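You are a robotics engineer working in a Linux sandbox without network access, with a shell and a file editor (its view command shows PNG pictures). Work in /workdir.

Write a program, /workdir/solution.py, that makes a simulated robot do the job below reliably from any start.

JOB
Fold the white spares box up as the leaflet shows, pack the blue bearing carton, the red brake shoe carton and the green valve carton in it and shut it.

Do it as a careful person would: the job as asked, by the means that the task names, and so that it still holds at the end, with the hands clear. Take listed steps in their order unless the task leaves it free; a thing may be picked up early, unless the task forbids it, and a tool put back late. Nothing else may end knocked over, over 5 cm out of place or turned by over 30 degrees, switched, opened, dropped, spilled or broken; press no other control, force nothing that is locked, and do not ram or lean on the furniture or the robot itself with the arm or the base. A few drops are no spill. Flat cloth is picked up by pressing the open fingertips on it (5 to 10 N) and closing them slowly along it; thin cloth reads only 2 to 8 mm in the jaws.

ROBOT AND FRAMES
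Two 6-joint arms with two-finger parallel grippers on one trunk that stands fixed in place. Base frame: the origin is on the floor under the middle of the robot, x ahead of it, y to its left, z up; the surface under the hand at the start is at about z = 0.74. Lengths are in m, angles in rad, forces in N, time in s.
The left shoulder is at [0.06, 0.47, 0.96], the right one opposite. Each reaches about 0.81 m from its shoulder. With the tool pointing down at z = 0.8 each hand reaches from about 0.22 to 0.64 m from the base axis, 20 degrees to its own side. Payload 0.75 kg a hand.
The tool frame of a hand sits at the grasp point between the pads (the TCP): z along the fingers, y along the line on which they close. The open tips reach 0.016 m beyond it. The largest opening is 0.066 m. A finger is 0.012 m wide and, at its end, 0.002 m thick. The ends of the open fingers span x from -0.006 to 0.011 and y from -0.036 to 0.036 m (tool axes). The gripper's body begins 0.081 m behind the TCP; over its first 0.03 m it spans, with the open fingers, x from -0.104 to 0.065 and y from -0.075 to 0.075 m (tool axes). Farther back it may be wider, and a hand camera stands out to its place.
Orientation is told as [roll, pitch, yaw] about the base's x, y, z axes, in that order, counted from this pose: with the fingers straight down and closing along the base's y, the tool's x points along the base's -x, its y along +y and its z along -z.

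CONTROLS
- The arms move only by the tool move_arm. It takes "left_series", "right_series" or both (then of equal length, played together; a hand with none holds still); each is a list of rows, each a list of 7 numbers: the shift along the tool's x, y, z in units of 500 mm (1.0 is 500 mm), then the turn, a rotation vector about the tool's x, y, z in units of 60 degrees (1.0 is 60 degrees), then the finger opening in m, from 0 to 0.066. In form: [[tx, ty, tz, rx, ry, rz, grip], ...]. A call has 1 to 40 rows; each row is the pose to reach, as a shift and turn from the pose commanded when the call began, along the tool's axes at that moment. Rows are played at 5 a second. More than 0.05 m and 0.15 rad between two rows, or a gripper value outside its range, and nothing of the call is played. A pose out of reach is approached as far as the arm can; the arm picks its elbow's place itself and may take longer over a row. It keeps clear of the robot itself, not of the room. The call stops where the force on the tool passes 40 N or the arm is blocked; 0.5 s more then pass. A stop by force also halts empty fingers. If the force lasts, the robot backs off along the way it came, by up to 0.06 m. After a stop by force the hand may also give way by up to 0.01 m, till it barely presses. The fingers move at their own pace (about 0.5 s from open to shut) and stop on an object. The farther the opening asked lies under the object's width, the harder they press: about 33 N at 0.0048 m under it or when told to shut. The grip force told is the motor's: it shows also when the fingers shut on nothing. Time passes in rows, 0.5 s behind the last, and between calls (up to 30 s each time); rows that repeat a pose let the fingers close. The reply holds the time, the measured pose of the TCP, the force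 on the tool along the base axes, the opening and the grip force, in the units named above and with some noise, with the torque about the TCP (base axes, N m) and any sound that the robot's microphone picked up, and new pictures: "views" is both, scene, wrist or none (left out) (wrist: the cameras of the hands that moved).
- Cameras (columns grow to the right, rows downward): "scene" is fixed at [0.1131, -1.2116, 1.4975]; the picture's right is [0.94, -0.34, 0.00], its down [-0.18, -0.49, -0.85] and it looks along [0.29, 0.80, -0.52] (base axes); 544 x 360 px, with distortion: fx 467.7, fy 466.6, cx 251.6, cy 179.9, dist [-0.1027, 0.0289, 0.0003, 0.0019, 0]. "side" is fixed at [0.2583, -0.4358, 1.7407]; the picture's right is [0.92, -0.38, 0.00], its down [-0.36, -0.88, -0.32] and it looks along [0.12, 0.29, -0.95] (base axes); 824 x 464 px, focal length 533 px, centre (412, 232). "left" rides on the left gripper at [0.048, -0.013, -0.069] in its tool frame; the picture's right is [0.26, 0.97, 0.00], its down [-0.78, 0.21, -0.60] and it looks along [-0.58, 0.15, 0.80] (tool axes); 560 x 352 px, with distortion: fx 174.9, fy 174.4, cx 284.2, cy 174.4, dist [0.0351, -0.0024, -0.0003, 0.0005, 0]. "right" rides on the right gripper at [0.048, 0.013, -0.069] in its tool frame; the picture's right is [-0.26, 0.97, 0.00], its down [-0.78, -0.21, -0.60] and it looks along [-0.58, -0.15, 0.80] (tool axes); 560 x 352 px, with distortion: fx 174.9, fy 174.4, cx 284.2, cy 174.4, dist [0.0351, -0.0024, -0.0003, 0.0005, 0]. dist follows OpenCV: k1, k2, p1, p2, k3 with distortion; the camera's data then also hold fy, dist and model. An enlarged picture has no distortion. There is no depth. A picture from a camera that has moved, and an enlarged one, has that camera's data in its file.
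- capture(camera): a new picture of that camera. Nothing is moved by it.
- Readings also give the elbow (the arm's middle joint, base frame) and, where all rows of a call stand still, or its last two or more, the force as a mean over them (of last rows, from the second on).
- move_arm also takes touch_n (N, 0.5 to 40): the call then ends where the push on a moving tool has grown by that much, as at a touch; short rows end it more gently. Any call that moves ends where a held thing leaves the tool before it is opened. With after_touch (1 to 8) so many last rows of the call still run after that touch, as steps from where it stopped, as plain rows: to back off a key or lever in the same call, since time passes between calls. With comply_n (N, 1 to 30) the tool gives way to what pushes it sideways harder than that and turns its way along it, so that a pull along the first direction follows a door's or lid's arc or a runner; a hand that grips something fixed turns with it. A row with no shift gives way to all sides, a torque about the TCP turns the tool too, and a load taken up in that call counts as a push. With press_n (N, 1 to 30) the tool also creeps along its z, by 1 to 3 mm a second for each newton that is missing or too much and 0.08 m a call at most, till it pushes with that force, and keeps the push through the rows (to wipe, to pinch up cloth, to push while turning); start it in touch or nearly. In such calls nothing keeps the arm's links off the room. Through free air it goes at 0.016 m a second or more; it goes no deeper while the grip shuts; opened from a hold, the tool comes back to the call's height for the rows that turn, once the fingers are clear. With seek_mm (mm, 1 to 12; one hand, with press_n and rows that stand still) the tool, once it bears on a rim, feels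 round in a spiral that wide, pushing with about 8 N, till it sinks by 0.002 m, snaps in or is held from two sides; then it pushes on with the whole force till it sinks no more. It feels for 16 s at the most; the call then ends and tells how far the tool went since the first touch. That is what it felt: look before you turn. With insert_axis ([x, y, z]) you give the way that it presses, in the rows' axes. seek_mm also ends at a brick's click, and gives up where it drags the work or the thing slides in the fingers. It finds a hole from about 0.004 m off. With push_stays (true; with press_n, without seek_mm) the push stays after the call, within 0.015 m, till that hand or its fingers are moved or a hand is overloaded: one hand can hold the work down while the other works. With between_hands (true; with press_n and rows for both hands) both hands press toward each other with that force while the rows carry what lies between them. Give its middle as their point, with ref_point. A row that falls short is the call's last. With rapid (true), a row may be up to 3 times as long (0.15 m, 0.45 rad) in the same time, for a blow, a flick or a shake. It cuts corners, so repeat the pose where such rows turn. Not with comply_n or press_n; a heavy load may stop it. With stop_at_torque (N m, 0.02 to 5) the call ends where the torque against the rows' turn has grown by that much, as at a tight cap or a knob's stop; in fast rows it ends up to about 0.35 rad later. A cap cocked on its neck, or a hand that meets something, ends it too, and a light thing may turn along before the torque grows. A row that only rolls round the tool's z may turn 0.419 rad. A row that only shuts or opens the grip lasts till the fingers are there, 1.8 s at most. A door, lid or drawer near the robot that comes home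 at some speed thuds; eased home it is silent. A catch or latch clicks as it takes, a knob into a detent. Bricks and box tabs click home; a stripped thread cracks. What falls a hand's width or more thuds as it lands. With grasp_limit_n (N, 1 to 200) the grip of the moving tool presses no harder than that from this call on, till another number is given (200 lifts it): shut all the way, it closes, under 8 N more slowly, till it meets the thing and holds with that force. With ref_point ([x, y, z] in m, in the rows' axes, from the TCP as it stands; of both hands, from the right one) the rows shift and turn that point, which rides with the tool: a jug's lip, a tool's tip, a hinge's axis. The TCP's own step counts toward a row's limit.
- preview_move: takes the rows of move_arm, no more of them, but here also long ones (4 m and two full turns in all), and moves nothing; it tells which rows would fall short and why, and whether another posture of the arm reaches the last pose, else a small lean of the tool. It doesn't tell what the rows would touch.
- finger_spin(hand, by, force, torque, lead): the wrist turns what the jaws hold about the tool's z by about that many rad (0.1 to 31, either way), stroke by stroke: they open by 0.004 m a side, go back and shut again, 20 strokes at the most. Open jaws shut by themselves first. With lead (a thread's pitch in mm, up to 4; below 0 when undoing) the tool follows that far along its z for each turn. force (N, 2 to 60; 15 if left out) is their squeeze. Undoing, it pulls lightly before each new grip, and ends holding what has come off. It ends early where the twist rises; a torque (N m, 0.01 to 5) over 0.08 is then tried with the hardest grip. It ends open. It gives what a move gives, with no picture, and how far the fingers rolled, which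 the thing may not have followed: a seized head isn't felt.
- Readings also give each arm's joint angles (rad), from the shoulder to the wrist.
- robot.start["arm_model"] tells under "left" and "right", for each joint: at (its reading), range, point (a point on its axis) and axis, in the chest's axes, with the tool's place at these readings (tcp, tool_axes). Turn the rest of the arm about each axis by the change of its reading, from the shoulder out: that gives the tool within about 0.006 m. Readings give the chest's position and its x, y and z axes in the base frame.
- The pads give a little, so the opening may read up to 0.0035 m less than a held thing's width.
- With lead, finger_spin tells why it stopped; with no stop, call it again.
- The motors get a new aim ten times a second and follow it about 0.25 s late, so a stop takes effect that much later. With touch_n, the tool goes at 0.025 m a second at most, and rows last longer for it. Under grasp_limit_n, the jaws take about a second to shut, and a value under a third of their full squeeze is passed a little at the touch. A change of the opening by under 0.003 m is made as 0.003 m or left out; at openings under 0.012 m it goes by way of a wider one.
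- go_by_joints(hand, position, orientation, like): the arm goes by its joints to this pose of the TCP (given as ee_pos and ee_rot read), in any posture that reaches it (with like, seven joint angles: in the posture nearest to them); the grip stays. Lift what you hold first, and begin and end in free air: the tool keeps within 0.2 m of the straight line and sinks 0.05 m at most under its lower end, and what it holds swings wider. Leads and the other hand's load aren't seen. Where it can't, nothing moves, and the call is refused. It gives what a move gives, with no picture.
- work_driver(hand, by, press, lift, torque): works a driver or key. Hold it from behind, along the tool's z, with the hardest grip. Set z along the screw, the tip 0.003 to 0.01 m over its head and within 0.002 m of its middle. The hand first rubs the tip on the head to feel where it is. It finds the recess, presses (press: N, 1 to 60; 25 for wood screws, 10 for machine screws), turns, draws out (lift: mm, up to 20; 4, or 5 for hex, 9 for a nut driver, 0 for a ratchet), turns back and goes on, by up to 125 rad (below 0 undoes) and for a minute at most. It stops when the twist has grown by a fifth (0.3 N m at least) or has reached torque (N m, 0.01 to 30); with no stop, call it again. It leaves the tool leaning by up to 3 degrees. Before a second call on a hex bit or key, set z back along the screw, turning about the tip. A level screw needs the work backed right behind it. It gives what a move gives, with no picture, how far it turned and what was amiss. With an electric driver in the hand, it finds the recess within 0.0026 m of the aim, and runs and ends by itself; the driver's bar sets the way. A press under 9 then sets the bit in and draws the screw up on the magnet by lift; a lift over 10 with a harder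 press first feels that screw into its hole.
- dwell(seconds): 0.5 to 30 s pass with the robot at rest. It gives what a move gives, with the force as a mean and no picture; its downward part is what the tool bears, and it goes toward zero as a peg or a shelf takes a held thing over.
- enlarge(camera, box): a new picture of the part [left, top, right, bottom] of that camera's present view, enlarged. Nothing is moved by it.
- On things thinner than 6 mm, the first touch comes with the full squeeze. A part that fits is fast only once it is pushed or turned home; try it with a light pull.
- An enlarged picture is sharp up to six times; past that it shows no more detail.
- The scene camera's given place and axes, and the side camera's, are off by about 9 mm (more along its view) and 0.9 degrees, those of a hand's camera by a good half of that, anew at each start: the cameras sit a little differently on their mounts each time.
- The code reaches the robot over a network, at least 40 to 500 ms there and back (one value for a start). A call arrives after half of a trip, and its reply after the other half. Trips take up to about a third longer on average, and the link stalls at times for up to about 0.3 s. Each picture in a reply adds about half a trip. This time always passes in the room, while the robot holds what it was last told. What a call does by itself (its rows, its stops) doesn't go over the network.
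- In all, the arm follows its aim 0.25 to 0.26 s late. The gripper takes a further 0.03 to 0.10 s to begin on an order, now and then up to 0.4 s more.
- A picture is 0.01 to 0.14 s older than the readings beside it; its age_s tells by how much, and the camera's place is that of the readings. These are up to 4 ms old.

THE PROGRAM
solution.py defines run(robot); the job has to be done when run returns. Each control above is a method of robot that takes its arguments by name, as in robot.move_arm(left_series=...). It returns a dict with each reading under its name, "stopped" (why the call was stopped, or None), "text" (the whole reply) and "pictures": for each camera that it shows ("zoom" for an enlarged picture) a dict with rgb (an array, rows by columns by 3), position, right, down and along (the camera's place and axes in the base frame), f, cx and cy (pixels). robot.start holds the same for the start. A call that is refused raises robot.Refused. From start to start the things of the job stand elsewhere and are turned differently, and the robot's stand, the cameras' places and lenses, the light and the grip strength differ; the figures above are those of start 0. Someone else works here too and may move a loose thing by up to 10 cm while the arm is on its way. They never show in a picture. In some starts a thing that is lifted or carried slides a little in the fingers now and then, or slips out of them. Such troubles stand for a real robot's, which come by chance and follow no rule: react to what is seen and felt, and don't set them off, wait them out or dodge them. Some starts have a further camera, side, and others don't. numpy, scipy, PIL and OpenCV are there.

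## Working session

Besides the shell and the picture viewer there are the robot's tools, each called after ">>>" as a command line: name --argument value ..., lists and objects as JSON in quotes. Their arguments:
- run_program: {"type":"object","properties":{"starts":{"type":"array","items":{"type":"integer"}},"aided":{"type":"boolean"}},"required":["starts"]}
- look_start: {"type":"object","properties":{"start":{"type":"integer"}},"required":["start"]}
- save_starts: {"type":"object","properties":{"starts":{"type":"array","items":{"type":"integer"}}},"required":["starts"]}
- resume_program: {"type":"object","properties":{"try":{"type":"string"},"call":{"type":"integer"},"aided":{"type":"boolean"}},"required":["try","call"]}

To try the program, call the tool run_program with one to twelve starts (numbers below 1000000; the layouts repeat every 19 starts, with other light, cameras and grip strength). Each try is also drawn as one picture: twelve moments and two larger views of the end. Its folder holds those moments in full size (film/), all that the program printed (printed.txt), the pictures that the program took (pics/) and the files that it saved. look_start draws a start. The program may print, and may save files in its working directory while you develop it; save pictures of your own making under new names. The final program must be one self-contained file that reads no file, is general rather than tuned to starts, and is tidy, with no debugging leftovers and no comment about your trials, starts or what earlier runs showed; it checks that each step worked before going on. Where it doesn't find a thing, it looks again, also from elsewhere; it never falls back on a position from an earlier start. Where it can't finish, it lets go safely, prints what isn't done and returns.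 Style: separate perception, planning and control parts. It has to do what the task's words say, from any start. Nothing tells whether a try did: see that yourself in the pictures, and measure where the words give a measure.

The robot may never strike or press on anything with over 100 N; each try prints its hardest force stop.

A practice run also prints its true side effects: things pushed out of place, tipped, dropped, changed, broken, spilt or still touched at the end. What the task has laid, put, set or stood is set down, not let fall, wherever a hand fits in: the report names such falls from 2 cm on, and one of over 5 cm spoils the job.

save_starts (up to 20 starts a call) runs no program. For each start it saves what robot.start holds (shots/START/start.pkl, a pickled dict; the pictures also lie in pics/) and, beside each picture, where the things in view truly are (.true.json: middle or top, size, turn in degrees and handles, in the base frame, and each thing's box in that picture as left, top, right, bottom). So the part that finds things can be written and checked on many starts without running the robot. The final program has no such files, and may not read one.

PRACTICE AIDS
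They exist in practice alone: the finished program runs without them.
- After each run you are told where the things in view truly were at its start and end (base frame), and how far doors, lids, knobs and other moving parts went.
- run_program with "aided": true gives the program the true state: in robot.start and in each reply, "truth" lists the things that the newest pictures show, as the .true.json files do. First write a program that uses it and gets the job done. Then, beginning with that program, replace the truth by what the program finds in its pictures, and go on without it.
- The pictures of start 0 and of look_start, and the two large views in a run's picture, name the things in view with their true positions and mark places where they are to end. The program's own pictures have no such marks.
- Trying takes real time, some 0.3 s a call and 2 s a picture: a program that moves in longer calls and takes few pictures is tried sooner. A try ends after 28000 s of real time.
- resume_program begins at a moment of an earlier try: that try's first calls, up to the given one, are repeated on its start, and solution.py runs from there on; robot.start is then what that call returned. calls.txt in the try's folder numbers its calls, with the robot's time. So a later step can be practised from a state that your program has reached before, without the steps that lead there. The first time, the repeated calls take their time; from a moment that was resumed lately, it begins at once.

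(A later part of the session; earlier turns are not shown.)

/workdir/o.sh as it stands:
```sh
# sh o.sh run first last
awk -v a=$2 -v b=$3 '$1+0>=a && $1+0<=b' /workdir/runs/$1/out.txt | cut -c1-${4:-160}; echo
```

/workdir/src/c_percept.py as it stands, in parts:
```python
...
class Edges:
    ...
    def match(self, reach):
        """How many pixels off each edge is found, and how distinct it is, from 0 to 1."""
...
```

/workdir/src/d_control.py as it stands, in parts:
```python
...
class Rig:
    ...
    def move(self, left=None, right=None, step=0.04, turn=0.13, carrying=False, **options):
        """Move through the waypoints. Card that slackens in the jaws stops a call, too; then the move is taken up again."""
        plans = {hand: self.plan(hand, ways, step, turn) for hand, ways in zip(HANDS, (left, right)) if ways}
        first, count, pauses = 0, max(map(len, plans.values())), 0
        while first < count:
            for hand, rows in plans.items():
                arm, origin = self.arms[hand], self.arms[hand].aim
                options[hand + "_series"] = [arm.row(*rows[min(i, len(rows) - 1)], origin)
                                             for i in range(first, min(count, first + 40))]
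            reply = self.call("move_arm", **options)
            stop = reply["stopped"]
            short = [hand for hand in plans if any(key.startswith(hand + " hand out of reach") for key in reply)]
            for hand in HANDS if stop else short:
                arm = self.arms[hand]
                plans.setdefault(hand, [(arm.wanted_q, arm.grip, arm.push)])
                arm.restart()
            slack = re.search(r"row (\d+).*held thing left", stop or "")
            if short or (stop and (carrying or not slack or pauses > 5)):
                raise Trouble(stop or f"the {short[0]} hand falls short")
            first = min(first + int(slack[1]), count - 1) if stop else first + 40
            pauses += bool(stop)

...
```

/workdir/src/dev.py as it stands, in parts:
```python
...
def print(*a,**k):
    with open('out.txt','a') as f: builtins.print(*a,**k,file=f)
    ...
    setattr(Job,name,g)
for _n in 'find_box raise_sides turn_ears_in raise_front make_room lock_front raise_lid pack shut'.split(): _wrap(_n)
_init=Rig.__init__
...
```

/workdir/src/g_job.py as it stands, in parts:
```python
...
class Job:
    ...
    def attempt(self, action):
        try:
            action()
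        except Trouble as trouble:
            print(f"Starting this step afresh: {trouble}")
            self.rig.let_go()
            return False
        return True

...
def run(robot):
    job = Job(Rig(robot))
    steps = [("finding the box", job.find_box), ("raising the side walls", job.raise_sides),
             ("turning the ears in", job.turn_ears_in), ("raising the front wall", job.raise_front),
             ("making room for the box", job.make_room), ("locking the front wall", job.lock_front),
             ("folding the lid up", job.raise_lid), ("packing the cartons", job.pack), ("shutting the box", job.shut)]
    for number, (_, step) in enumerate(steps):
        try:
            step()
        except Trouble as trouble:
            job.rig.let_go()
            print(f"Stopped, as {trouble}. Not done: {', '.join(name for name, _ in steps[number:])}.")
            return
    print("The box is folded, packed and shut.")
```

>>> run_program --starts '[2,4,5,6,7,11,17,18]' --aided true

```text
start 2: the program ran to its end; ended at 451 s after 216 calls; force stops 3, the hardest at 40 N; side effects: none; picture: runs/051_start2/film.png
truly, at the start (base frame, m): white spares box middle [0.447, -0.09, 0.741], turned -178.0 degrees; blue bearing carton middle [0.384, 0.256, 0.749], turned 119.0 degrees; white spares box inside top [0.447, -0.092, 0.743], turned -178.0 degrees; red brake shoe carton middle [0.655, 0.271, 0.749], turned -70.0 degrees; green valve carton middle [0.486, 0.228, 0.749], turned -70.0 degrees; grey hip guide middle [0.48, 0.372, 0.781], turned -90.0 degrees; grey hip guide middle [0.335, 0.372, 0.781], turned -90.0 degrees; orange knee pommel middle [0.587, 0.355, 0.782], turned -90.0 degrees; green foam cell middle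 [0.476, 0.445, 0.768], turned -87.0 degrees; yellow foam cell middle [0.393, 0.445, 0.762], turned -88.0 degrees; green foam cell middle [0.559, 0.445, 0.768], turned -87.0 degrees; green foam cell middle [0.31, 0.445, 0.768], turned -88.0 degrees; white spares box right side middle [0.319, -0.095, 0.741], turned to 0.0 degrees (shut 90.0, open 0.0); white spares box right back ear middle [0.324, -0.203, 0.741], turned to 0.0 degrees (shut 90.0, open 0.0); white spares box right front ear middle [0.315, 0.012, 0.741], turned to -0.0 degrees (shut 90.0, open 0.0); white spares box back wall middle [0.451, -0.198, 0.741], turned to -0.0 degrees (shut 90.0, open 0.0)
truly, at the end (base frame, m): white spares box middle [0.425, -0.231, 0.741], turned 178.0 degrees; blue bearing carton middle [0.384, 0.256, 0.749], turned 119.0 degrees; white spares box inside top [0.425, -0.232, 0.743], turned 178.0 degrees; red brake shoe carton middle [0.655, 0.271, 0.749], turned -70.0 degrees; green valve carton middle [0.486, 0.228, 0.749], turned -70.0 degrees; white spares box left back ear middle [0.527, -0.342, 0.768], turned to -8.2 degrees (shut 90.0, open 0.0); white spares box right back ear middle [0.315, -0.334, 0.768], turned to -0.8 degrees (shut 90.0, open 0.0); white spares box back wall middle [0.42, -0.339, 0.742], turned to 0.0 degrees (shut 90.0, open 0.0); white spares box lid middle [0.416, -0.442, 0.742], turned to -0.0 degrees (shut 90.0, open 0.0); grey hip guide middle [0.335, 0.372, 0.781], turned -90.0 degrees; white spares box left side middle [0.528, -0.235, 0.768], turned to 86.5 degrees (shut 90.0, open 0.0); white spares box right side middle [0.32, -0.226, 0.768], turned to 83.7 degrees (shut 90.0, open 0.0); white spares box left lid wing middle [0.533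, -0.45, 0.742], turned to 0.4 degrees (shut 90.0, open 0.0); white spares box right lid wing middle [0.298, -0.44, 0.742], turned to 0.3 degrees (shut 90.0, open 0.0); green foam cell middle [0.31, 0.445, 0.768], turned -88.0 degrees; white spares box lid flap middle [0.412, -0.54, 0.741], turned to 0.0 degrees (shut 90.0, open 0.0)
truly, parts that move: white spares box right side turns from 90 (shut) to 0 (open) degrees: 0 at the start, 0 to 142.7 on the way, 83.7 at the end; white spares box right back ear turns from 90 (shut) to 0 (open) degrees: 0 at the start, -14.1 to 0.3 on the way, -0.8 at the end; white spares box right front ear turns from 90 (shut) to 0 (open) degrees: -0 at the start, -13.9 to -0 on the way, -0.9 at the end; white spares box back wall turns from 90 (shut) to 0 (open) degrees: -0 at the start, -0.2 to 0.3 on the way, 0 at the end; white spares box right lid wing turns from 90 (shut) to 0 (open) degrees: 0 at the start, 0 to 0.3 on the way, 0.3 at the end; white spares box lid turns from 90 (shut) to 0 (open) degrees: 0 at the start, -0.3 to 0 on the way, -0 at the end; white spares box front wall turns from 90 (shut) to 0 (open) degrees: -0 at the start, -0 to 1 on the way, 1 at the end; white spares box wall top turns from 90 (shut) to 0 (open) degrees: -0 at the start, -0.1 to -0 on the way, -0 at the end

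start 4: the program ran to its end; ended at 1057 s after 534 calls; force stops 5, the hardest at 43 N; side effects: none; picture: runs/051_start4/film.png
truly, at the start (base frame, m): white spares box middle [0.382, -0.072, 0.741], turned -168.0 degrees; blue bearing carton middle [0.297, 0.164, 0.749], turned 71.0 degrees; white spares box inside top [0.382, -0.073, 0.743], turned -168.0 degrees; red brake shoe carton middle [0.452, 0.236, 0.749], turned 125.0 degrees; green valve carton middle [0.654, 0.217, 0.749], turned 50.0 degrees; white spares box right side middle [0.257, -0.099, 0.741], turned to 0.0 degrees (shut 90.0, open 0.0); white spares box back wall middle [0.405, -0.177, 0.741], turned to -0.0 degrees (shut 90.0, open 0.0); white spares box front wall middle [0.359, 0.034, 0.741], turned to -0.0 degrees (shut 90.0, open 0.0); white spares box right back ear middle [0.28, -0.204, 0.741], turned to 0.0 degrees (shut 90.0, open 0.0); white spares box right front ear middle [0.234, 0.006, 0.741], turned to -0.0 degrees (shut 90.0, open 0.0); white spares box wall top middle [0.352, 0.063, 0.741], turned to -0.0 degrees (shut 90.0, open 0.0); white spares box left side middle [0.507, -0.044, 0.741], turned to 0.0 degrees (shut 90.0, open 0.0); white spares box inner wall middle [0.346, 0.092, 0.741], turned to -0.0 degrees (shut 90.0, open 0.0); grey hip guide middle [0.335, 0.372, 0.781], turned -90.0 degrees; white spares box left back ear middle [0.53, -0.149, 0.741], turned to 0.0 degrees (shut 90.0, open 0.0); white spares box lid middle [0.427, -0.278, 0.741], turned to 0.0 degrees (shut 90.0, open 0.0)
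truly, at the end (base frame, m): white spares box middle [0.384, -0.08, 0.741], turned -169.0 degrees; blue bearing carton middle [0.297, 0.164, 0.749], turned 71.0 degrees; white spares box inside top [0.384, -0.082, 0.743], turned -169.0 degrees; red brake shoe carton middle [0.452, 0.236, 0.749], turned 125.0 degrees; green valve carton middle [0.654, 0.217, 0.749], turned 50.0 degrees; white spares box right back ear middle [0.324, -0.172, 0.771], turned to 87.7 degrees (shut 90.0, open 0.0); white spares box back wall middle [0.404, -0.186, 0.742], turned to 0.0 degrees (shut 90.0, open 0.0); white spares box left back ear middle [0.471, -0.144, 0.77], turned to 87.3 degrees (shut 90.0, open 0.0); white spares box lid middle [0.423, -0.288, 0.742], turned to -0.1 degrees (shut 90.0, open 0.0); white spares box right side middle [0.281, -0.099, 0.768], turned to 83.2 degrees (shut 90.0, open 0.0); grey hip guide middle [0.335, 0.372, 0.781], turned -90.0 degrees; white spares box right lid wing middle [0.308, -0.313, 0.742], turned to 0.2 degrees (shut 90.0, open 0.0); white spares box left side middle [0.485, -0.061, 0.768], turned to 86.4 degrees (shut 90.0, open 0.0); white spares box inner wall middle [0.367, 0.008, 0.797], turned to 80.4 degrees (shut 90.0, open 0.0); white spares box right front ear middle [0.295, -0.016, 0.771], turned to 87.5 degrees (shut 90.0, open 0.0); white spares box left lid wing middle [0.539, -0.269, 0.742], turned to 0.7 degrees (shut 90.0, open 0.0)
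truly, parts that move: white spares box right side turns from 90 (shut) to 0 (open) degrees: 0 at the start, 0 to 138.8 on the way, 83.2 at the end; white spares box back wall turns from 90 (shut) to 0 (open) degrees: -0 at the start, -0.9 to 2.3 on the way, 0 at the end; white spares box front wall turns from 90 (shut) to 0 (open) degrees: -0 at the start, -2.1 to 90.8 on the way, 52.4 at the end; white spares box right back ear turns from 90 (shut) to 0 (open) degrees: 0 at the start, -8.5 to 153.6 on the way, 87.7 at the end; white spares box right front ear turns from 90 (shut) to 0 (open) degrees: -0 at the start, -8.6 to 153.4 on the way, 87.5 at the end; white spares box wall top turns from 90 (shut) to 0 (open) degrees: -0 at the start, -1 to 59.3 on the way, 32.7 at the end; white spares box left side turns from 90 (shut) to 0 (open) degrees: 0 at the start, 0 to 144.2 on the way, 86.4 at the end; white spares box inner wall turns from 90 (shut) to 0 (open) degrees: -0 at the start, -0 to 137.4 on the way, 80.4 at the end

start 5: the program ran to its end; ended at 1112 s after 514 calls; force stops 3, the hardest at 43 N; side effects: none; picture: runs/051_start5/film.png
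truly, at the start (base frame, m): white spares box middle [0.43, -0.124, 0.741], turned -169.0 degrees; blue bearing carton middle [0.436, 0.123, 0.749], turned 57.0 degrees; white spares box inside top [0.431, -0.126, 0.743], turned -169.0 degrees; red brake shoe carton middle [0.467, 0.232, 0.749], turned -118.0 degrees; green valve carton middle [0.554, 0.141, 0.749], turned 77.0 degrees; white spares box inner wall middle [0.399, 0.04, 0.741], turned to -0.0 degrees (shut 90.0, open 0.0); grey hip guide middle [0.335, 0.322, 0.781], turned -90.0 degrees; white spares box wall top middle [0.404, 0.012, 0.741], turned to -0.0 degrees (shut 90.0, open 0.0); grey hip guide middle [0.48, 0.322, 0.781], turned -90.0 degrees; white spares box front wall middle [0.41, -0.018, 0.741], turned to -0.0 degrees (shut 90.0, open 0.0); white spares box left front ear middle [0.536, 0.006, 0.741], turned to -0.0 degrees (shut 90.0, open 0.0); orange knee pommel middle [0.587, 0.305, 0.782], turned -90.0 degrees; white spares box right front ear middle [0.284, -0.043, 0.741], turned to -0.0 degrees (shut 90.0, open 0.0); yellow foam cell middle [0.393, 0.395, 0.762], turned -88.0 degrees; green foam cell middle [0.31, 0.395, 0.768], turned -88.0 degrees; green foam cell middle [0.476, 0.395, 0.768], turned -87.0 degrees
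truly, at the end (base frame, m): white spares box middle [0.374, -0.057, 0.741], turned -172.0 degrees; blue bearing carton middle [0.338, -0.035, 0.752], turned 97.0 degrees; white spares box inside top [0.374, -0.059, 0.743], turned -172.0 degrees; red brake shoe carton middle [0.405, -0.036, 0.752], turned -83.0 degrees; green valve carton middle [0.358, -0.101, 0.752], turned 97.0 degrees; white spares box lid flap middle [0.396, -0.223, 0.927], turned to 86.0 degrees (shut 90.0, open 0.0); white spares box right lid wing middle [0.295, -0.205, 0.859], turned to 86.3 degrees (shut 90.0, open 0.0); white spares box lid middle [0.394, -0.209, 0.847], turned to 19.9 degrees (shut 90.0, open 0.0); white spares box left lid wing middle [0.489, -0.179, 0.859], turned to 86.7 degrees (shut 90.0, open 0.0); grey hip guide middle [0.335, 0.322, 0.781], turned -90.0 degrees; white spares box back wall middle [0.387, -0.157, 0.76], turned to 44.1 degrees (shut 90.0, open 0.0); white spares box right back ear middle [0.312, -0.144, 0.769], turned to 89.1 degrees (shut 90.0, open 0.0); green foam cell middle [0.31, 0.395, 0.768], turned -88.0 degrees; white spares box left back ear middle [0.457, -0.125, 0.769], turned to 89.5 degrees (shut 90.0, open 0.0); yellow foam cell middle [0.393, 0.395, 0.762], turned -88.0 degrees; grey hip guide middle [0.48, 0.322, 0.781], turned -90.0 degrees
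truly, parts that move: white spares box inner wall turns from 90 (shut) to 0 (open) degrees: -0 at the start, -0 to 138.1 on the way, 101.4 at the end; white spares box wall top turns from 90 (shut) to 0 (open) degrees: -0 at the start, -0.9 to 80.4 on the way, 77.7 at the end; white spares box front wall turns from 90 (shut) to 0 (open) degrees: -0 at the start, -2.1 to 90.9 on the way, 89.6 at the end; white spares box left front ear turns from 90 (shut) to 0 (open) degrees: -0 at the start, -16.3 to 154.2 on the way, 89.6 at the end; white spares box right front ear turns from 90 (shut) to 0 (open) degrees: -0 at the start, -19.9 to 153.9 on the way, 89.6 at the end; white spares box right side turns from 90 (shut) to 0 (open) degrees: 0 at the start, 0 to 144.9 on the way, 88.7 at the end; white spares box right back ear turns from 90 (shut) to 0 (open) degrees: 0 at the start, -20.2 to 153.3 on the way, 89.1 at the end; white spares box back wall turns from 90 (shut) to 0 (open) degrees: -0 at the start, -0.4 to 90.5 on the way, 44.1 at the end

start 6: the program ran to its end; ended at 1187 s after 585 calls; force stops 4, the hardest at 40 N; side effects: none; picture: runs/051_start6/film.png
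truly, at the start (base frame, m): white spares box middle [0.465, -0.078, 0.741], turned -167.0 degrees; blue bearing carton middle [0.474, 0.309, 0.749], turned 87.0 degrees; white spares box inside top [0.466, -0.079, 0.743], turned -167.0 degrees; red brake shoe carton middle [0.422, 0.232, 0.749], turned -10.0 degrees; green valve carton middle [0.639, 0.15, 0.749], turned 103.0 degrees; white spares box right side middle [0.341, -0.107, 0.741], turned to 0.0 degrees (shut 90.0, open 0.0); grey hip guide middle [0.385, 0.422, 0.781], turned -90.0 degrees; grey hip guide middle [0.53, 0.422, 0.781], turned -90.0 degrees; white spares box right front ear middle [0.316, -0.002, 0.741], turned to -0.0 degrees (shut 90.0, open 0.0); white spares box right back ear middle [0.365, -0.212, 0.741], turned to 0.0 degrees (shut 90.0, open 0.0); white spares box front wall middle [0.441, 0.028, 0.741], turned to -0.0 degrees (shut 90.0, open 0.0); white spares box back wall middle [0.49, -0.183, 0.741], turned to -0.0 degrees (shut 90.0, open 0.0); white spares box wall top middle [0.434, 0.057, 0.741], turned to -0.0 degrees (shut 90.0, open 0.0); yellow foam cell middle [0.443, 0.495, 0.762], turned -88.0 degrees; orange knee pommel middle [0.637, 0.405, 0.782], turned -90.0 degrees; green foam cell middle [0.36, 0.495, 0.768], turned -88.0 degrees
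truly, at the end (base frame, m): white spares box middle [0.375, -0.082, 0.741], turned -170.0 degrees; blue bearing carton middle [0.338, -0.059, 0.752], turned 101.0 degrees; white spares box inside top [0.376, -0.083, 0.743], turned -170.0 degrees; red brake shoe carton middle [0.403, -0.06, 0.752], turned -79.0 degrees; green valve carton middle [0.36, -0.124, 0.752], turned 101.0 degrees; white spares box back wall middle [0.39, -0.163, 0.768], turned to 87.8 degrees (shut 90.0, open 0.0); white spares box right back ear middle [0.318, -0.172, 0.768], turned to 89.5 degrees (shut 90.0, open 0.0); white spares box lid middle [0.377, -0.089, 0.791], turned to 94.7 degrees (shut 90.0, open 0.0); white spares box left back ear middle [0.461, -0.146, 0.768], turned to 89.5 degrees (shut 90.0, open 0.0); white spares box right lid wing middle [0.28, -0.104, 0.771], turned to 88.1 degrees (shut 90.0, open 0.0); white spares box right side middle [0.275, -0.1, 0.768], turned to 89.7 degrees (shut 90.0, open 0.0); white spares box left lid wing middle [0.472, -0.069, 0.771], turned to 88.1 degrees (shut 90.0, open 0.0); white spares box left side middle [0.475, -0.063, 0.768], turned to 89.7 degrees (shut 90.0, open 0.0); white spares box wall top middle [0.361, -0.004, 0.795], turned to 82.7 degrees (shut 90.0, open 0.0); white spares box lid flap middle [0.363, -0.013, 0.766], turned to 86.3 degrees (shut 90.0, open 0.0); white spares box inner wall middle [0.362, -0.008, 0.769], turned to 96.5 degrees (shut 90.0, open 0.0)
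truly, parts that move: white spares box right side turns from 90 (shut) to 0 (open) degrees: 0 at the start, 0 to 143.8 on the way, 89.7 at the end; white spares box right front ear turns from 90 (shut) to 0 (open) degrees: -0 at the start, -16.8 to 152.9 on the way, 89.6 at the end; white spares box right back ear turns from 90 (shut) to 0 (open) degrees: 0 at the start, -17.1 to 154 on the way, 89.5 at the end; white spares box front wall turns from 90 (shut) to 0 (open) degrees: -0 at the start, -3.8 to 90.8 on the way, 89.5 at the end; white spares box back wall turns from 90 (shut) to 0 (open) degrees: -0 at the start, -0.9 to 90.5 on the way, 87.8 at the end; white spares box wall top turns from 90 (shut) to 0 (open) degrees: -0 at the start, -0.2 to 85 on the way, 82.7 at the end; white spares box right lid wing turns from 90 (shut) to 0 (open) degrees: 0 at the start, 0 to 146.3 on the way, 88.1 at the end; white spares box inner wall turns from 90 (shut) to 0 (open) degrees: -0 at the start, -0 to 134.7 on the way, 96.5 at the end

start 7: the program ran to its end; ended at 1596 s after 803 calls; force stops 3, the hardest at 41 N; side effects: none; picture: runs/051_start7/film.png
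truly, at the start (base frame, m): white spares box middle [0.401, -0.135, 0.741], turned -159.0 degrees; blue bearing carton middle [0.592, 0.085, 0.749], turned -136.0 degrees; white spares box inside top [0.402, -0.137, 0.743], turned -159.0 degrees; red brake shoe carton middle [0.37, 0.16, 0.749], turned 50.0 degrees; green valve carton middle [0.483, 0.133, 0.749], turned 67.0 degrees; white spares box inner wall middle [0.342, 0.022, 0.741], turned to -0.0 degrees (shut 90.0, open 0.0); grey hip guide middle [0.335, 0.272, 0.781], turned -90.0 degrees; white spares box wall top middle [0.353, -0.006, 0.741], turned to -0.0 degrees (shut 90.0, open 0.0); white spares box right front ear middle [0.244, -0.079, 0.741], turned to -0.0 degrees (shut 90.0, open 0.0); white spares box front wall middle [0.363, -0.034, 0.741], turned to -0.0 degrees (shut 90.0, open 0.0); white spares box right side middle [0.281, -0.18, 0.741], turned to 0.0 degrees (shut 90.0, open 0.0); grey hip guide middle [0.48, 0.272, 0.781], turned -90.0 degrees; white spares box left front ear middle [0.483, 0.011, 0.741], turned to -0.0 degrees (shut 90.0, open 0.0); green foam cell middle [0.31, 0.345, 0.768], turned -88.0 degrees; white spares box right back ear middle [0.32, -0.281, 0.741], turned to 0.0 degrees (shut 90.0, open 0.0); yellow foam cell middle [0.393, 0.345, 0.762], turned -88.0 degrees
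truly, at the end (base frame, m): white spares box middle [0.371, -0.095, 0.741], turned -170.0 degrees; blue bearing carton middle [0.333, -0.071, 0.752], turned -80.0 degrees; white spares box inside top [0.371, -0.096, 0.743], turned -170.0 degrees; red brake shoe carton middle [0.37, 0.16, 0.749], turned 50.0 degrees; green valve carton middle [0.355, -0.135, 0.752], turned 100.0 degrees; white spares box lid flap middle [0.41, -0.323, 0.886], turned to 87.0 degrees (shut 90.0, open 0.0); white spares box right lid wing middle [0.303, -0.283, 0.839], turned to 84.2 degrees (shut 90.0, open 0.0); white spares box lid middle [0.402, -0.276, 0.821], turned to -0.2 degrees (shut 90.0, open 0.0); white spares box left lid wing middle [0.497, -0.25, 0.839], turned to 87.1 degrees (shut 90.0, open 0.0); white spares box right back ear middle [0.313, -0.184, 0.769], turned to 89.3 degrees (shut 90.0, open 0.0); white spares box back wall middle [0.388, -0.196, 0.758], turned to 38.0 degrees (shut 90.0, open 0.0); white spares box left back ear middle [0.456, -0.16, 0.769], turned to 89.3 degrees (shut 90.0, open 0.0); grey hip guide middle [0.335, 0.272, 0.781], turned -90.0 degrees; white spares box right side middle [0.27, -0.112, 0.768], turned to 88.7 degrees (shut 90.0, open 0.0); green foam cell middle [0.31, 0.345, 0.768], turned -88.0 degrees; white spares box left side middle [0.472, -0.078, 0.768], turned to 88.7 degrees (shut 90.0, open 0.0)
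truly, parts that move: white spares box inner wall turns from 90 (shut) to 0 (open) degrees: -0 at the start, -0 to 137.8 on the way, 100.5 at the end; white spares box wall top turns from 90 (shut) to 0 (open) degrees: -0 at the start, -0.7 to 81 on the way, 78.6 at the end; white spares box right front ear turns from 90 (shut) to 0 (open) degrees: -0 at the start, -19.1 to 152.8 on the way, 89.6 at the end; white spares box front wall turns from 90 (shut) to 0 (open) degrees: -0 at the start, -3.5 to 90.5 on the way, 89.6 at the end; white spares box right side turns from 90 (shut) to 0 (open) degrees: 0 at the start, 0 to 144.6 on the way, 88.7 at the end; white spares box left front ear turns from 90 (shut) to 0 (open) degrees: -0 at the start, -8.1 to 151.3 on the way, 89.6 at the end; white spares box right back ear turns from 90 (shut) to 0 (open) degrees: 0 at the start, -19.4 to 153.8 on the way, 89.3 at the end; white spares box back wall turns from 90 (shut) to 0 (open) degrees: -0 at the start, -0.4 to 86.5 on the way, 38 at the end

start 11: the program ran to its end; ended at 1045 s after 507 calls; force stops 0; side effects: none; picture: runs/051_start11/film.png
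truly, at the start (base frame, m): white spares box middle [0.388, -0.193, 0.741], turned -168.0 degrees; blue bearing carton middle [0.476, 0.068, 0.749], turned -160.0 degrees; white spares box inside top [0.389, -0.195, 0.743], turned -168.0 degrees; red brake shoe carton middle [0.321, 0.146, 0.749], turned -36.0 degrees; green valve carton middle [0.495, 0.155, 0.749], turned 14.0 degrees; grey hip guide middle [0.335, 0.272, 0.781], turned -90.0 degrees; white spares box back wall middle [0.411, -0.299, 0.741], turned to -0.0 degrees (shut 90.0, open 0.0); grey hip guide middle [0.48, 0.272, 0.781], turned -90.0 degrees; white spares box inner wall middle [0.352, -0.03, 0.741], turned to -0.0 degrees (shut 90.0, open 0.0); white spares box right side middle [0.263, -0.221, 0.741], turned to 0.0 degrees (shut 90.0, open 0.0); white spares box right back ear middle [0.286, -0.326, 0.741], turned to 0.0 degrees (shut 90.0, open 0.0); green foam cell middle [0.31, 0.345, 0.768], turned -88.0 degrees; white spares box left side middle [0.513, -0.166, 0.741], turned to 0.0 degrees (shut 90.0, open 0.0); white spares box wall top middle [0.359, -0.058, 0.741], turned to -0.0 degrees (shut 90.0, open 0.0); white spares box left back ear middle [0.536, -0.271, 0.741], turned to 0.0 degrees (shut 90.0, open 0.0); white spares box front wall middle [0.365, -0.087, 0.741], turned to -0.0 degrees (shut 90.0, open 0.0)
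truly, at the end (base frame, m): white spares box middle [0.388, -0.081, 0.741], turned -169.0 degrees; blue bearing carton middle [0.35, -0.058, 0.752], turned 101.0 degrees; white spares box inside top [0.388, -0.082, 0.743], turned -169.0 degrees; red brake shoe carton middle [0.417, -0.057, 0.752], turned -79.0 degrees; green valve carton middle [0.371, -0.122, 0.752], turned -79.0 degrees; white spares box back wall middle [0.404, -0.162, 0.768], turned to 87.8 degrees (shut 90.0, open 0.0); white spares box right back ear middle [0.332, -0.172, 0.768], turned to 89.5 degrees (shut 90.0, open 0.0); white spares box lid middle [0.389, -0.088, 0.791], turned to 94.7 degrees (shut 90.0, open 0.0); white spares box left back ear middle [0.474, -0.144, 0.768], turned to 89.5 degrees (shut 90.0, open 0.0); white spares box right lid wing middle [0.293, -0.104, 0.771], turned to 88.1 degrees (shut 90.0, open 0.0); white spares box right side middle [0.288, -0.1, 0.768], turned to 89.7 degrees (shut 90.0, open 0.0); white spares box left lid wing middle [0.485, -0.066, 0.771], turned to 88.1 degrees (shut 90.0, open 0.0); white spares box left side middle [0.488, -0.061, 0.768], turned to 89.7 degrees (shut 90.0, open 0.0); white spares box wall top middle [0.373, -0.004, 0.795], turned to 77.9 degrees (shut 90.0, open 0.0); white spares box lid flap middle [0.375, -0.012, 0.766], turned to 86.8 degrees (shut 90.0, open 0.0); white spares box inner wall middle [0.374, -0.007, 0.77], turned to 101.2 degrees (shut 90.0, open 0.0)
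truly, parts that move: white spares box back wall turns from 90 (shut) to 0 (open) degrees: -0 at the start, -0.8 to 90.8 on the way, 87.8 at the end; white spares box inner wall turns from 90 (shut) to 0 (open) degrees: -0 at the start, -0 to 131.7 on the way, 101.2 at the end; white spares box right side turns from 90 (shut) to 0 (open) degrees: 0 at the start, 0 to 144.4 on the way, 89.7 at the end; white spares box right back ear turns from 90 (shut) to 0 (open) degrees: 0 at the start, -18.7 to 153.1 on the way, 89.5 at the end; white spares box left side turns from 90 (shut) to 0 (open) degrees: 0 at the start, 0 to 143.9 on the way, 89.7 at the end; white spares box wall top turns from 90 (shut) to 0 (open) degrees: -0 at the start, -0.1 to 80.7 on the way, 77.9 at the end; white spares box left back ear turns from 90 (shut) to 0 (open) degrees: 0 at the start, -17.4 to 155.2 on the way, 89.5 at the end; white spares box front wall turns from 90 (shut) to 0 (open) degrees: -0 at the start, -2.9 to 90.8 on the way, 89.6 at the end

start 17: the program ran to its end; ended at 292 s after 143 calls; force stops 0; side effects: none; picture: runs/051_start17/film.png
truly, at the start (base frame, m): white spares box middle [0.455, -0.188, 0.741], turned -178.0 degrees; blue bearing carton middle [0.502, 0.142, 0.749], turned -167.0 degrees; white spares box inside top [0.455, -0.19, 0.743], turned -178.0 degrees; red brake shoe carton middle [0.394, 0.109, 0.749], turned -108.0 degrees; green valve carton middle [0.281, 0.011, 0.749], turned 119.0 degrees; white spares box right side middle [0.327, -0.193, 0.741], turned to 0.0 degrees (shut 90.0, open 0.0); white spares box right back ear middle [0.331, -0.3, 0.741], turned to 0.0 degrees (shut 90.0, open 0.0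); white spares box right front ear middle [0.323, -0.085, 0.741], turned to -0.0 degrees (shut 90.0, open 0.0); white spares box back wall middle [0.459, -0.296, 0.741], turned to -0.0 degrees (shut 90.0, open 0.0); white spares box front wall middle [0.451, -0.08, 0.741], turned to -0.0 degrees (shut 90.0, open 0.0); white spares box wall top middle [0.45, -0.05, 0.741], turned to -0.0 degrees (shut 90.0, open 0.0); white spares box inner wall middle [0.449, -0.021, 0.741], turned to -0.0 degrees (shut 90.0, open 0.0); white spares box right lid wing middle [0.345, -0.407, 0.741], turned to 0.0 degrees (shut 90.0, open 0.0); white spares box left side middle [0.583, -0.184, 0.741], turned to 0.0 degrees (shut 90.0, open 0.0); white spares box lid middle [0.462, -0.399, 0.741], turned to 0.0 degrees (shut 90.0, open 0.0); white spares box left back ear middle [0.587, -0.291, 0.741], turned to 0.0 degrees (shut 90.0, open 0.0)
truly, at the end (base frame, m): white spares box middle [0.42, -0.234, 0.742], turned 175.0 degrees; blue bearing carton middle [0.502, 0.142, 0.749], turned -167.0 degrees; white spares box inside top [0.42, -0.235, 0.743], turned 175.0 degrees; red brake shoe carton middle [0.394, 0.109, 0.749], turned -108.0 degrees; green valve carton middle [0.281, 0.011, 0.749], turned 119.0 degrees; white spares box left back ear middle [0.518, -0.35, 0.768], turned to -9.3 degrees (shut 90.0, open 0.0); white spares box back wall middle [0.41, -0.342, 0.742], turned to -0.1 degrees (shut 90.0, open 0.0); white spares box right back ear middle [0.306, -0.331, 0.768], turned to -2.3 degrees (shut 90.0, open 0.0); white spares box lid middle [0.401, -0.444, 0.741], turned to 0.1 degrees (shut 90.0, open 0.0); grey hip guide middle [0.335, 0.272, 0.781], turned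 -90.0 degrees; white spares box left side middle [0.522, -0.243, 0.768], turned to 86.8 degrees (shut 90.0, open 0.0); green foam cell middle [0.31, 0.345, 0.768], turned -88.0 degrees; white spares box left lid wing middle [0.518, -0.458, 0.742], turned to 0.4 degrees (shut 90.0, open 0.0); white spares box right side middle [0.316, -0.224, 0.768], turned to 84.5 degrees (shut 90.0, open 0.0); white spares box right lid wing middle [0.284, -0.437, 0.742], turned to 0.3 degrees (shut 90.0, open 0.0); yellow foam cell middle [0.393, 0.345, 0.762], turned -88.0 degrees
truly, parts that move: white spares box right side turns from 90 (shut) to 0 (open) degrees: 0 at the start, 0 to 143.3 on the way, 84.5 at the end; white spares box right back ear turns from 90 (shut) to 0 (open) degrees: 0 at the start, -15.2 to 0.1 on the way, -2.3 at the end; white spares box right front ear turns from 90 (shut) to 0 (open) degrees: -0 at the start, -15 to -0 on the way, -1.6 at the end; white spares box back wall turns from 90 (shut) to 0 (open) degrees: -0 at the start, -0.1 to 0.2 on the way, -0.1 at the end; white spares box front wall turns from 90 (shut) to 0 (open) degrees: -0 at the start, -0 to 1 on the way, 1 at the end; white spares box wall top turns from 90 (shut) to 0 (open) degrees: -0 at the start, -0.1 to -0 on the way, 0 at the end; white spares box inner wall turns from 90 (shut) to 0 (open) degrees: -0 at the start, -0 to 0.2 on the way, 0.1 at the end; white spares box right lid wing turns from 90 (shut) to 0 (open) degrees: 0 at the start, 0 to 0.3 on the way, 0.3 at the end

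start 18: the program ran to its end; ended at 1328 s after 554 calls; force stops 1, the hardest at 40 N; side effects: none; picture: runs/051_start18/film.png
truly, at the start (base frame, m): white spares box middle [0.452, -0.117, 0.741], turned -175.0 degrees; blue bearing carton middle [0.409, 0.3, 0.749], turned -103.0 degrees; white spares box inside top [0.452, -0.119, 0.743], turned -175.0 degrees; red brake shoe carton middle [0.433, 0.146, 0.749], turned -33.0 degrees; green valve carton middle [0.6, 0.219, 0.749], turned 132.0 degrees; grey hip guide middle [0.385, 0.372, 0.781], turned -90.0 degrees; white spares box inner wall middle [0.439, 0.05, 0.741], turned to -0.0 degrees (shut 90.0, open 0.0); white spares box right front ear middle [0.316, -0.02, 0.741], turned to -0.0 degrees (shut 90.0, open 0.0); white spares box right side middle [0.324, -0.127, 0.741], turned to 0.0 degrees (shut 90.0, open 0.0); white spares box wall top middle [0.441, 0.021, 0.741], turned to -0.0 degrees (shut 90.0, open 0.0); grey hip guide middle [0.53, 0.372, 0.781], turned -90.0 degrees; white spares box front wall middle [0.444, -0.009, 0.741], turned to -0.0 degrees (shut 90.0, open 0.0); white spares box right back ear middle [0.333, -0.234, 0.741], turned to 0.0 degrees (shut 90.0, open 0.0); green foam cell middle [0.36, 0.445, 0.768], turned -88.0 degrees; yellow foam cell middle [0.443, 0.445, 0.762], turned -88.0 degrees; white spares box left front ear middle [0.571, 0.0, 0.741], turned to -0.0 degrees (shut 90.0, open 0.0)
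truly, at the end (base frame, m): white spares box middle [0.38, -0.068, 0.741], turned -172.0 degrees; blue bearing carton middle [0.34, -0.042, 0.752], turned -83.0 degrees; white spares box inside top [0.38, -0.07, 0.743], turned -172.0 degrees; red brake shoe carton middle [0.407, -0.047, 0.752], turned -82.0 degrees; green valve carton middle [0.36, -0.112, 0.752], turned 97.0 degrees; white spares box lid flap middle [0.402, -0.231, 0.928], turned to 86.4 degrees (shut 90.0, open 0.0); white spares box right lid wing middle [0.301, -0.215, 0.86], turned to 86.6 degrees (shut 90.0, open 0.0); white spares box lid middle [0.401, -0.218, 0.848], turned to 20.2 degrees (shut 90.0, open 0.0); white spares box left lid wing middle [0.495, -0.188, 0.86], turned to 86.5 degrees (shut 90.0, open 0.0); white spares box back wall middle [0.393, -0.168, 0.76], turned to 44.8 degrees (shut 90.0, open 0.0); white spares box right back ear middle [0.318, -0.155, 0.769], turned to 90.0 degrees (shut 90.0, open 0.0); grey hip guide middle [0.385, 0.372, 0.781], turned -90.0 degrees; white spares box left back ear middle [0.462, -0.136, 0.769], turned to 89.8 degrees (shut 90.0, open 0.0); green foam cell middle [0.36, 0.445, 0.768], turned -88.0 degrees; white spares box right side middle [0.279, -0.082, 0.768], turned to 88.8 degrees (shut 90.0, open 0.0); yellow foam cell middle [0.443, 0.445, 0.762], turned -88.0 degrees
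truly, parts that move: white spares box inner wall turns from 90 (shut) to 0 (open) degrees: -0 at the start, -0 to 135 on the way, 99.3 at the end; white spares box right front ear turns from 90 (shut) to 0 (open) degrees: -0 at the start, -16.5 to 153 on the way, 89.6 at the end; white spares box right side turns from 90 (shut) to 0 (open) degrees: 0 at the start, 0 to 143.6 on the way, 88.8 at the end; white spares box wall top turns from 90 (shut) to 0 (open) degrees: -0 at the start, -0.4 to 82.3 on the way, 79.8 at the end; white spares box front wall turns from 90 (shut) to 0 (open) degrees: -0 at the start, -1.6 to 90.6 on the way, 89.6 at the end; white spares box right back ear turns from 90 (shut) to 0 (open) degrees: 0 at the start, -16.8 to 154.5 on the way, 90 at the end; white spares box left front ear turns from 90 (shut) to 0 (open) degrees: -0 at the start, -21 to 155 on the way, 89.6 at the end; white spares box back wall turns from 90 (shut) to 0 (open) degrees: -0 at the start, -0.6 to 90.6 on the way, 44.8 at the end
```

```bash
cd /workdir && cat > tools/sum.py <<'EOF'
"compact summary of runs: python3 tools/sum.py runs/051*"
import sys,re
for d in sys.argv[1:]:
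    o=[]
    for l in open(d+'/out.txt'):
        l=l.strip(); n=l.split()[0]
        if l.startswith('=='): o.append('\n  '+l.split()[1]+'@'+l.split()[3]+':') if l.split()[1] in('raise_sides','raise_front','lock_front','raise_lid','pack','shut') else o.append('|')
        elif ' LOOK ' in l:
            m=re.match(r'\d+\s+LOOK (\w+) (\S+) \S+\(.*?\) ?(.*)',l); a=re.findall(r'(\w+) (\S+)/(\S+)',m[3])
            o.append('LOST@'+n if m[1]=='False' else ','.join(k[:3]+e+('/'+t if abs(float(e)-float(t))>4 and 'err' in l else '') for k,e,t in a if not(k in('nfe','nbe','ffe','fbe') and abs(float(e))<15 or k=='top')) or 'm')
        elif 'STOP' in l: o.append(('FORCE' if 'force on' in l else 'slack' if 'held thing' in l else 'STOP')+'@'+n)
        elif l.startswith('Starting'): o.append('[%s]'%l[27:62]) if 'force on' not in l else 0
        elif l.startswith(('Stopped','The box is')): o.append('\n  '+l[:70])
        elif 'CARTON' in l: o.append(l.split()[2][0].upper()+('?@'+n if 'None' in l else ''))
        elif 'INSIDE' in l: o.append('in(%s)'%''.join(w[0] for w in l.split() if w in('green','blue','red')))
        if 'heard' in l: o.append(l.split('heard:')[1].replace(' ','')+'@'+n)
    s=' '.join(o); s=re.sub(r'(slack@\d+)( slack@\d+)+',r'\1+',s)
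    print(d[5:],s)
EOF
python3 tools/sum.py runs/051*
```

```text
051_start11 | 
  raise_sides@53: m m m ns20 ns86 fs11 fs27 fs87 | ffe93 ffe93,fbe91 nbe90,ffe93 nfe90,ffe93 
  raise_front@179: inn14/8,ffe93 inn14/8,ffe93 inn28/19,ffe93 inn82/76,ffe93 fro24,inn83/76,ffe93 fro38,inn84/76,ffe92 inn84/76,ffe92 fro48,inn85/76 | G B B B R 
  lock_front@285: inn84/76 click,click@313 fro91,inn98 
  raise_lid@320: m nw15 nw32 m nw85 fw23 fw89 fla22 fla89 m bac39 
  pack@434: in() G G in(g) B B in(gb) R R in(gbr) 
  shut@485: bac38 bac88,lid96,fs94 
  The box is folded, packed and shut.
051_start17 | 
  raise_sides@53: m ns20 ns85 fs7 fs21 fs88 | [the right hand cannot reach [ 0.541] m [the right hand cannot reach [ 0.54 ] m [the right hand cannot reach [ 0.54 ] m [the right hand cannot reach [ 0.539] m 
  Stopped, as the card does not stay as it should: far front ear. Not do
051_start18 | 
  raise_sides@53: m m ns10 ns28 m ns86 fs5 fs22 fs87 | ffe93 fbe90 nbe91 nfe89 
  raise_front@188: inn16 inn28 m inn78 fro24 slack@246 fro45 | G B R 
  lock_front@262: m fro56,inn81/74,ffe91 fro56,inn80/74,ffe91 slack@319+ click,click@330 fro90,inn98 
  raise_lid@337: m nw5 nw25 m nw87 fw6 fw26 fw88 fla22 fla88 m bac39 
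  pack@461: in() G G in() G G in(g) B B in(gb) R R in(gbr) 
  shut@528: bac38 FORCE@540 LOST@550 LOST@550 LOST@552 LOST@552 LOST@554 LOST@554 
  Stopped, as the box is not to be made out. Not done: shutting the box.
051_start2 | 
  raise_sides@53: m m ns18 ns30 m FORCE@105 ns30 ns85 fs0 fs3 fs21 m fs87 | [the right hand cannot reach [ 0.537] m FORCE@185 m [the right hand cannot reach [ 0.537] m FORCE@205 m 
  Stopped, as the card does not stay as it should: far front ear. Not do
051_start4 | 
  raise_sides@53: LOST@62 m m FORCE@75 m m slack@100 ns1 FORCE@111 ns16 FORCE@125 ns31 m ns83 fs7 fs19 fs87 | ffe90 m fbe90 nbe90 [the right hand falls short] nfe53/1 nfe53/1 m nfe89 
  raise_front@274: inn1 inn15 m inn26 m inn80 fro24 fro44 | G B R 
  lock_front@365: m [the right hand falls short] FORCE@390 fro53,inn79 m [the right hand falls short] fro54,inn79 m slack@446 [the right hand falls short] FORCE@456 fro53,inn80 m slack@482+ [the right hand falls short] fro53,inn79 m [the right hand falls short] fro53,inn80 
  Stopped, as the card does not stay as it should: front, top, inner. No
051_start5 | 
  raise_sides@53: m m FORCE@77 ns20 ns86 fs9 fs24 fs87 | ffe90 fbe91 nbe90 nfe89 
  raise_front@173: inn16 inn25 m inn81 fro23 fro38 fro49 | G B R 
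  lock_front@258: m click,click@286 fro90,inn99 
  raise_lid@293: m nw6 FORCE@317 LOST@324 nw25 m nw87 fw5 fw25 fw89 fla22 fla88 m bac37 
  pack@421: in() G G in() G G in(g) B B in(gb) R R in(gbr) 
  shut@488: bac36 FORCE@500 LOST@510 LOST@510 LOST@512 LOST@512 LOST@514 LOST@514 
  Stopped, as the box is not to be made out. Not done: shutting the box.
051_start6 | 
  raise_sides@53: LOST@62 m FORCE@67 m m FORCE@91 ns15 FORCE@103 ns27 ns86 fs3 fs11 fs27 fs86 | ffe90 fbe90 nbe91 nfe89 
  raise_front@209: inn1 inn1 inn17 m inn28,ffe92 inn78,ffe92 fro24,ffe92 fro40,ffe92 m fro47 | G B R 
  lock_front@322: m click,click@350 fro90,inn97 
  raise_lid@357: m nw1 nw6 FORCE@390 nw21 nw87 fw4 fw14 fw29 fw87 fla21 fla87 m bac37 
  pack@496: in() G G in() G G in(g) B B in(gb) R R in(gbr) 
  shut@563: bac36 bac88,lid95,fs93 
  The box is folded, packed and shut.
051_start7 | 
  raise_sides@53: LOST@62 m m m FORCE@86 ns20 ns86 fs6 fs23 LOST@139 fs38 m fs84 | ffe87 fbe90 nbe90 nfe90 
  raise_front@205: inn16 inn27 m inn80 fro24 fro39 fro50 | G B R 
  lock_front@291: m click,click@318 fro91,inn99 
  raise_lid@325: m nw16 nw32 slack@360 LOST@367 nw30 m slack@383 LOST@390 nw32 m FORCE@403 nw42 nw84 fw3 fw11 fw26 fw89 FORCE@473 fla22 fla88 m bac38 
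  pack@515: in() G G in(g) B B in(g) B B in(gb) R R?@572 [the red carton has moved] m in(gb) R R?@588 [the red carton has moved] m in(gb) R R?@604 [the red carton has moved] m in(gb) R R?@620 [the red carton has moved] m in(gb) R R?@636 [the red carton has moved] m in(gb) R R?@652 [the red carton has moved] m in(gb) R R?@668 [the red carton has moved] m in(gb) R R?@684 [the red carton has moved] m in(gb) R R?@700 [the red carton has moved] m in(gb) R R?@716 [the red carton has moved] m in(gb) R R?@732 [the red carton has moved] m in(gb) R R?@748 [the red carton has moved] m in(gb) R R?@764 [the red carton has moved] m in(gb) R R?@780 [the red carton has moved] m in(gb) R R?@796 [the red carton has moved] m 
  Stopped, as a carton does not get into the box. Not done: packing the 
```

```bash
cd /workdir && sh o.sh 051_start18 465 484; sh o.sh 051_start5 428 436;  sh o.sh 051_start6 503 511; sh o.sh 051_start7 538 546; sh o.sh 051_start18 533 550; sh o.sh 051_start5 493 508; sh o.sh 051_start6 568 585; sh o.sh 051_start11 490 507
```

```text
465 t1125 l(23 248 240) e(2 1 -0) g66.0/0 r(-132 -312 269) e(-2 1 -1) g65.8/0
467  CARTON green [0.588 0.208] (array([55., 40., 18.]), array([277., 248.]), 'err', array([-0.9, -1.3]), 0)
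468 t1127 l(23 248 240) e(3 0 -0) g66.0/0
470 t1130 l(175 256 201) e(-0 1 1) g66.0/0
472 t1132 l(279 248 86) e(1 -0 -3) g66.0/0
474  CARTON green [0.6   0.211] (array([55., 40., 18.]), array([279., 246.]), 'err', array([ 1.6, -2.2]), 0)
475 t1137 l(278 248 14) e(-1 1 -2) g14.6/0
476 t1138 l(241 274 14) e(-3 2 -2) g14.6/0 green [0.559, 0.237, 0.749] 132.0
477 t1140 l(243 272 98) e(-1 0 -1) g14.6/0
478 t1143 l(-1 396 269) e(-2 1 -1) g65.6/0
479 t1146 r(42 14 228) e(2 -1 -2) g65.8/0
480  INSIDE
481 t1150 l(17 248 239) e(-4 1 -1) g65.6/0 r(-132 -313 270) e(-2 1 0) g65.8/0
483  CARTON green [0.546 0.226] (array([55., 40., 18.]), array([240., 274.]), 'err', array([-0.8, -2.4]), -1)
484 t1153 l(239 274 100) e(-1 -0 -0) g65.6/0

428 t932 l(18 245 241) e(-1 0 1) g65.9/0
430 t934 l(175 255 200) e(1 1 0) g65.9/0
432 t936 l(212 191 87) e(-1 -0 -2) g65.9/0
434  CARTON green [0.546 0.145] (array([55., 40., 18.]), array([215., 190.]), 'err', array([ 1.3, -1.4]), 0)
435 t939 l(215 190 14) e(-1 1 -2) g14.8/0
436 t940 l(190 214 15) e(-1 1 -1) g14.8/0 green [0.526, 0.159, 0.749] 77.0

503 t1038 l(11 247 240) e(-4 -2 0) g66.1/0
505 t1040 l(167 261 205) e(-3 0 5) g66.1/0
507 t1042 l(291 183 93) e(-7 -1 3) g66.1/0
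509  CARTON green [0.636 0.148] (array([55., 40., 18.]), array([302., 184.]), 'err', array([ 1.7, -1. ]), -1)
510 t1046 l(301 181 17) e(-1 -3 -0) g14.8/0
511 t1048 l(218 258 17) e(-4 -0 -0) g14.8/0 green [0.543, 0.212, 0.749] 103.0

538 t1166 l(17 248 240) e(-1 -1 -0) g65.5/0
540 t1169 l(174 262 200) e(2 1 -0) g65.5/0
542 t1171 l(244 138 87) e(-1 -1 -3) g65.5/0
544  CARTON blue [0.6   0.091] (array([60., 45., 18.]), array([248., 137.]), 'err', array([ 0.5, -1.6]), 1)
545 t1174 l(247 134 17) e(-1 -3 -1) g15.1/0
546 t1176 l(180 211 17) e(-2 0 -0) g15.1/0 blue [0.512, 0.149, 0.749] -135.0

533 t1249 l(1 97 82) e(1 2 -1) g8.6/0
535 t1253 l(1 80 50) e(1 -0 -3) g9.4/3
536 t1257 r(2 -289 102) e(2 3 1) g0.0/23
537 t1262 r(0 -81 100) e(0 2 0) g0.0/23 back 88 lid 4
538 t1265 r(2 -62 72) e(2 3 6) g51.2/0 back 90 lid 42 fbe 91
539 t1269 l(1 101 114) e(1 0 -0) g0.0/24 box 0.383 -0.083 12.0 nbe 93 fbe 93
540 t1271 r(9 -53 76) e(9 9 26) g61.0/0 box 0.387 -0.077 12.0 blue [0.346, -0.052, 0.752] -78.0 red [0.413, -0.052, 0.752] -78.0 green [0.371, -0.12, 0.752] 101
541 t1272 l(1 100 116) e(1 -1 1) g12.0/0
542 t1274 l(-0 138 167) e(-1 0 -0) g24.0/0
543 t1276 l(-13 168 228) e(-2 2 0) g36.0/0
544 t1278 r(9 -55 76) e(-0 -2 -0) g66.0/0 box 0.386 -0.071 12.2 lid 36 blue [0.345, -0.047, 0.752] -78.0 red [0.412, -0.048, 0.752] -78.0 green [0.37, -0.116, 0
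545 t1280 r(4 -94 127) e(-4 -2 -2) g66.0/0 box 0.385 -0.067 11.6 nbe 90 back 70 lid 26 fbe 90 blue [0.344, -0.043, 0.752] -79.0 red [0.411, -0.044, 0.752] -79.0
546 t1282 r(-23 -111 186) e(-2 -1 -2) g66.0/0 back 52 lid 21
547 t1284 box 0.380 -0.068 7.9 back 45 blue [0.34, -0.042, 0.752] -83.0 red [0.407, -0.047, 0.752] -82.0 green [0.36, -0.112, 0.752] 97.0
550  LOOK False 18/255 err(3.0 -16.9 3.9) back 90/45 lid 45/20
550  LOOK False 18/255 err(3.0 -16.9 3.9) back 90/45 lid 45/20

493 t1041 l(0 95 83) e(0 0 -1) g7.6/0
495 t1044 l(0 80 51) e(0 -1 -3) g9.0/4
496 t1048 r(1 -290 103) e(1 2 2) g0.0/22
497 t1053 r(0 -82 99) e(0 1 -1) g0.0/22 back 88 lid 4
498 t1056 r(1 -62 72) e(1 4 6) g51.1/0 back 90 lid 42
499 t1059 l(1 100 114) e(1 -1 -0) g0.0/22 nbe 91 fbe 91
500 t1061 r(8 -53 76) e(8 8 25) g60.5/0 box 0.383 -0.081 10.6 blue [0.346, -0.059, 0.752] 101.0 red [0.413, -0.056, 0.752] -80.0 green [0.369, -0.124, 0.752] 10
501 t1062 l(1 99 115) e(0 -0 0) g11.9/0 lid 41
502 t1064 l(-0 138 167) e(-1 0 -0) g24.1/0
503 t1066 l(-12 167 227) e(-1 2 -0) g36.0/0
504 t1067 r(8 -56 75) e(0 -2 -1) g65.9/0 box 0.382 -0.074 10.7 lid 35 blue [0.345, -0.053, 0.752] 101.0 red [0.412, -0.051, 0.752] -80.0 green [0.368, -0.119, 0
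505 t1068 r(5 -95 126) e(-2 -2 -2) g65.5/0 box 0.378 -0.056 10.2 nbe 89 back 65 lid 25 fbe 90 blue [0.341, -0.035, 0.752] 100.0 red [0.408, -0.033, 0.752] -80.0
506 t1070 r(-22 -112 185) e(-3 -1 -1) g65.5/0 back 48 lid 20
507 t1073 box 0.374 -0.057 7.5 back 44 blue [0.338, -0.035, 0.752] 97.0 red [0.405, -0.036, 0.752] -83.0 green [0.358, -0.101, 0.752] 97.0

568 t1142 l(2 95 86) e(2 -0 3) g9.0/0
570 t1144 l(2 81 50) e(2 1 -3) g10.4/5
571 t1148 r(1 -291 103) e(1 1 2) g0.0/26
572 t1153 r(1 -84 99) e(1 -1 -1) g0.0/26 back 87 lid 4
573 t1156 r(1 -63 68) e(1 3 2) g52.2/1 back 90 lid 46
574 t1159 l(0 101 115) e(0 0 0) g0.0/24 fbe 91
575 t1161 r(-1 -56 51) e(-1 6 0) g62.1/2 box 0.375 -0.081 10.2 lid 62 blue [0.337, -0.059, 0.752] 101.0 red [0.402, -0.06, 0.752] -79.0 green [0.359, -0.124, 0.
576 t1164 l(-1 63 96) e(-1 -1 1) g0.0/24 flap 115
577 t1166 l(-6 65 63) e(-6 -4 2) g0.0/24 r(-1 -57 39) e(-1 3 -1) g65.8/2 back 87 lid 82 flap 121
578 t1168 l(-2 114 81) e(-2 0 -2) g0.0/24 lid 83 flap 93
579 t1169 r(-0 -56 28) e(-0 4 -5) g66.1/3 lid 95 fw 88 flap 86
581 t1180 r(1 -94 149) e(1 -2 -1) g65.3/0 fs 90
582 t1183 ns 90
585  LOOK True 256/259 err(1.9 1.3 -0.1) back 88/88 lid 95/95 fs 93/90

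490 t1001 l(-0 96 86) e(-0 1 2) g7.0/0
492 t1003 l(-0 80 50) e(-0 0 -3) g8.3/4
493 t1007 r(1 -290 104) e(1 1 3) g0.0/24
494 t1012 r(-2 -81 99) e(-2 2 -1) g0.0/23 back 89 lid 4
495 t1015 r(-1 -62 75) e(-1 3 9) g50.2/0 F29 back 91 nbe 93 fbe 94 lid 41
496 t1018 l(1 99 117) e(1 -1 2) g0.0/26 nbe 99 fbe 99 green [0.372, -0.126, 0.752] -79.0
497 t1020 r(-0 -56 52) e(-0 6 2) g59.9/2 box 0.388 -0.080 10.9 nbe 95 fbe 95 lid 62 nw 87 blue [0.35, -0.058, 0.752] 101.0 red [0.417, -0.057, 0.752] -79.0 gree
498 t1023 l(-1 61 99) e(-0 -2 4) g0.0/26 nbe 92 fbe 92 flap 108
499 t1024 l(-6 65 65) e(-6 -4 4) g0.0/26 r(0 -56 40) e(0 4 0) g63.5/2 back 87 nbe 89 lid 82 flap 113
500 t1026 l(-1 113 84) e(-1 -1 1) g0.0/26 lid 83 flap 93
501 t1028 r(1 -56 29) e(1 4 -4) g64.4/4 lid 95 flap 87
502 t1036 fbe 90
503 t1039 r(1 -92 150) e(1 1 -0) g66.1/0
504 t1042 ns 90
507  LOOK True 248/257 err(1.8 1.0 -0.1) top 83/78 back 88/88 lid 96/95 fs 94/90
```

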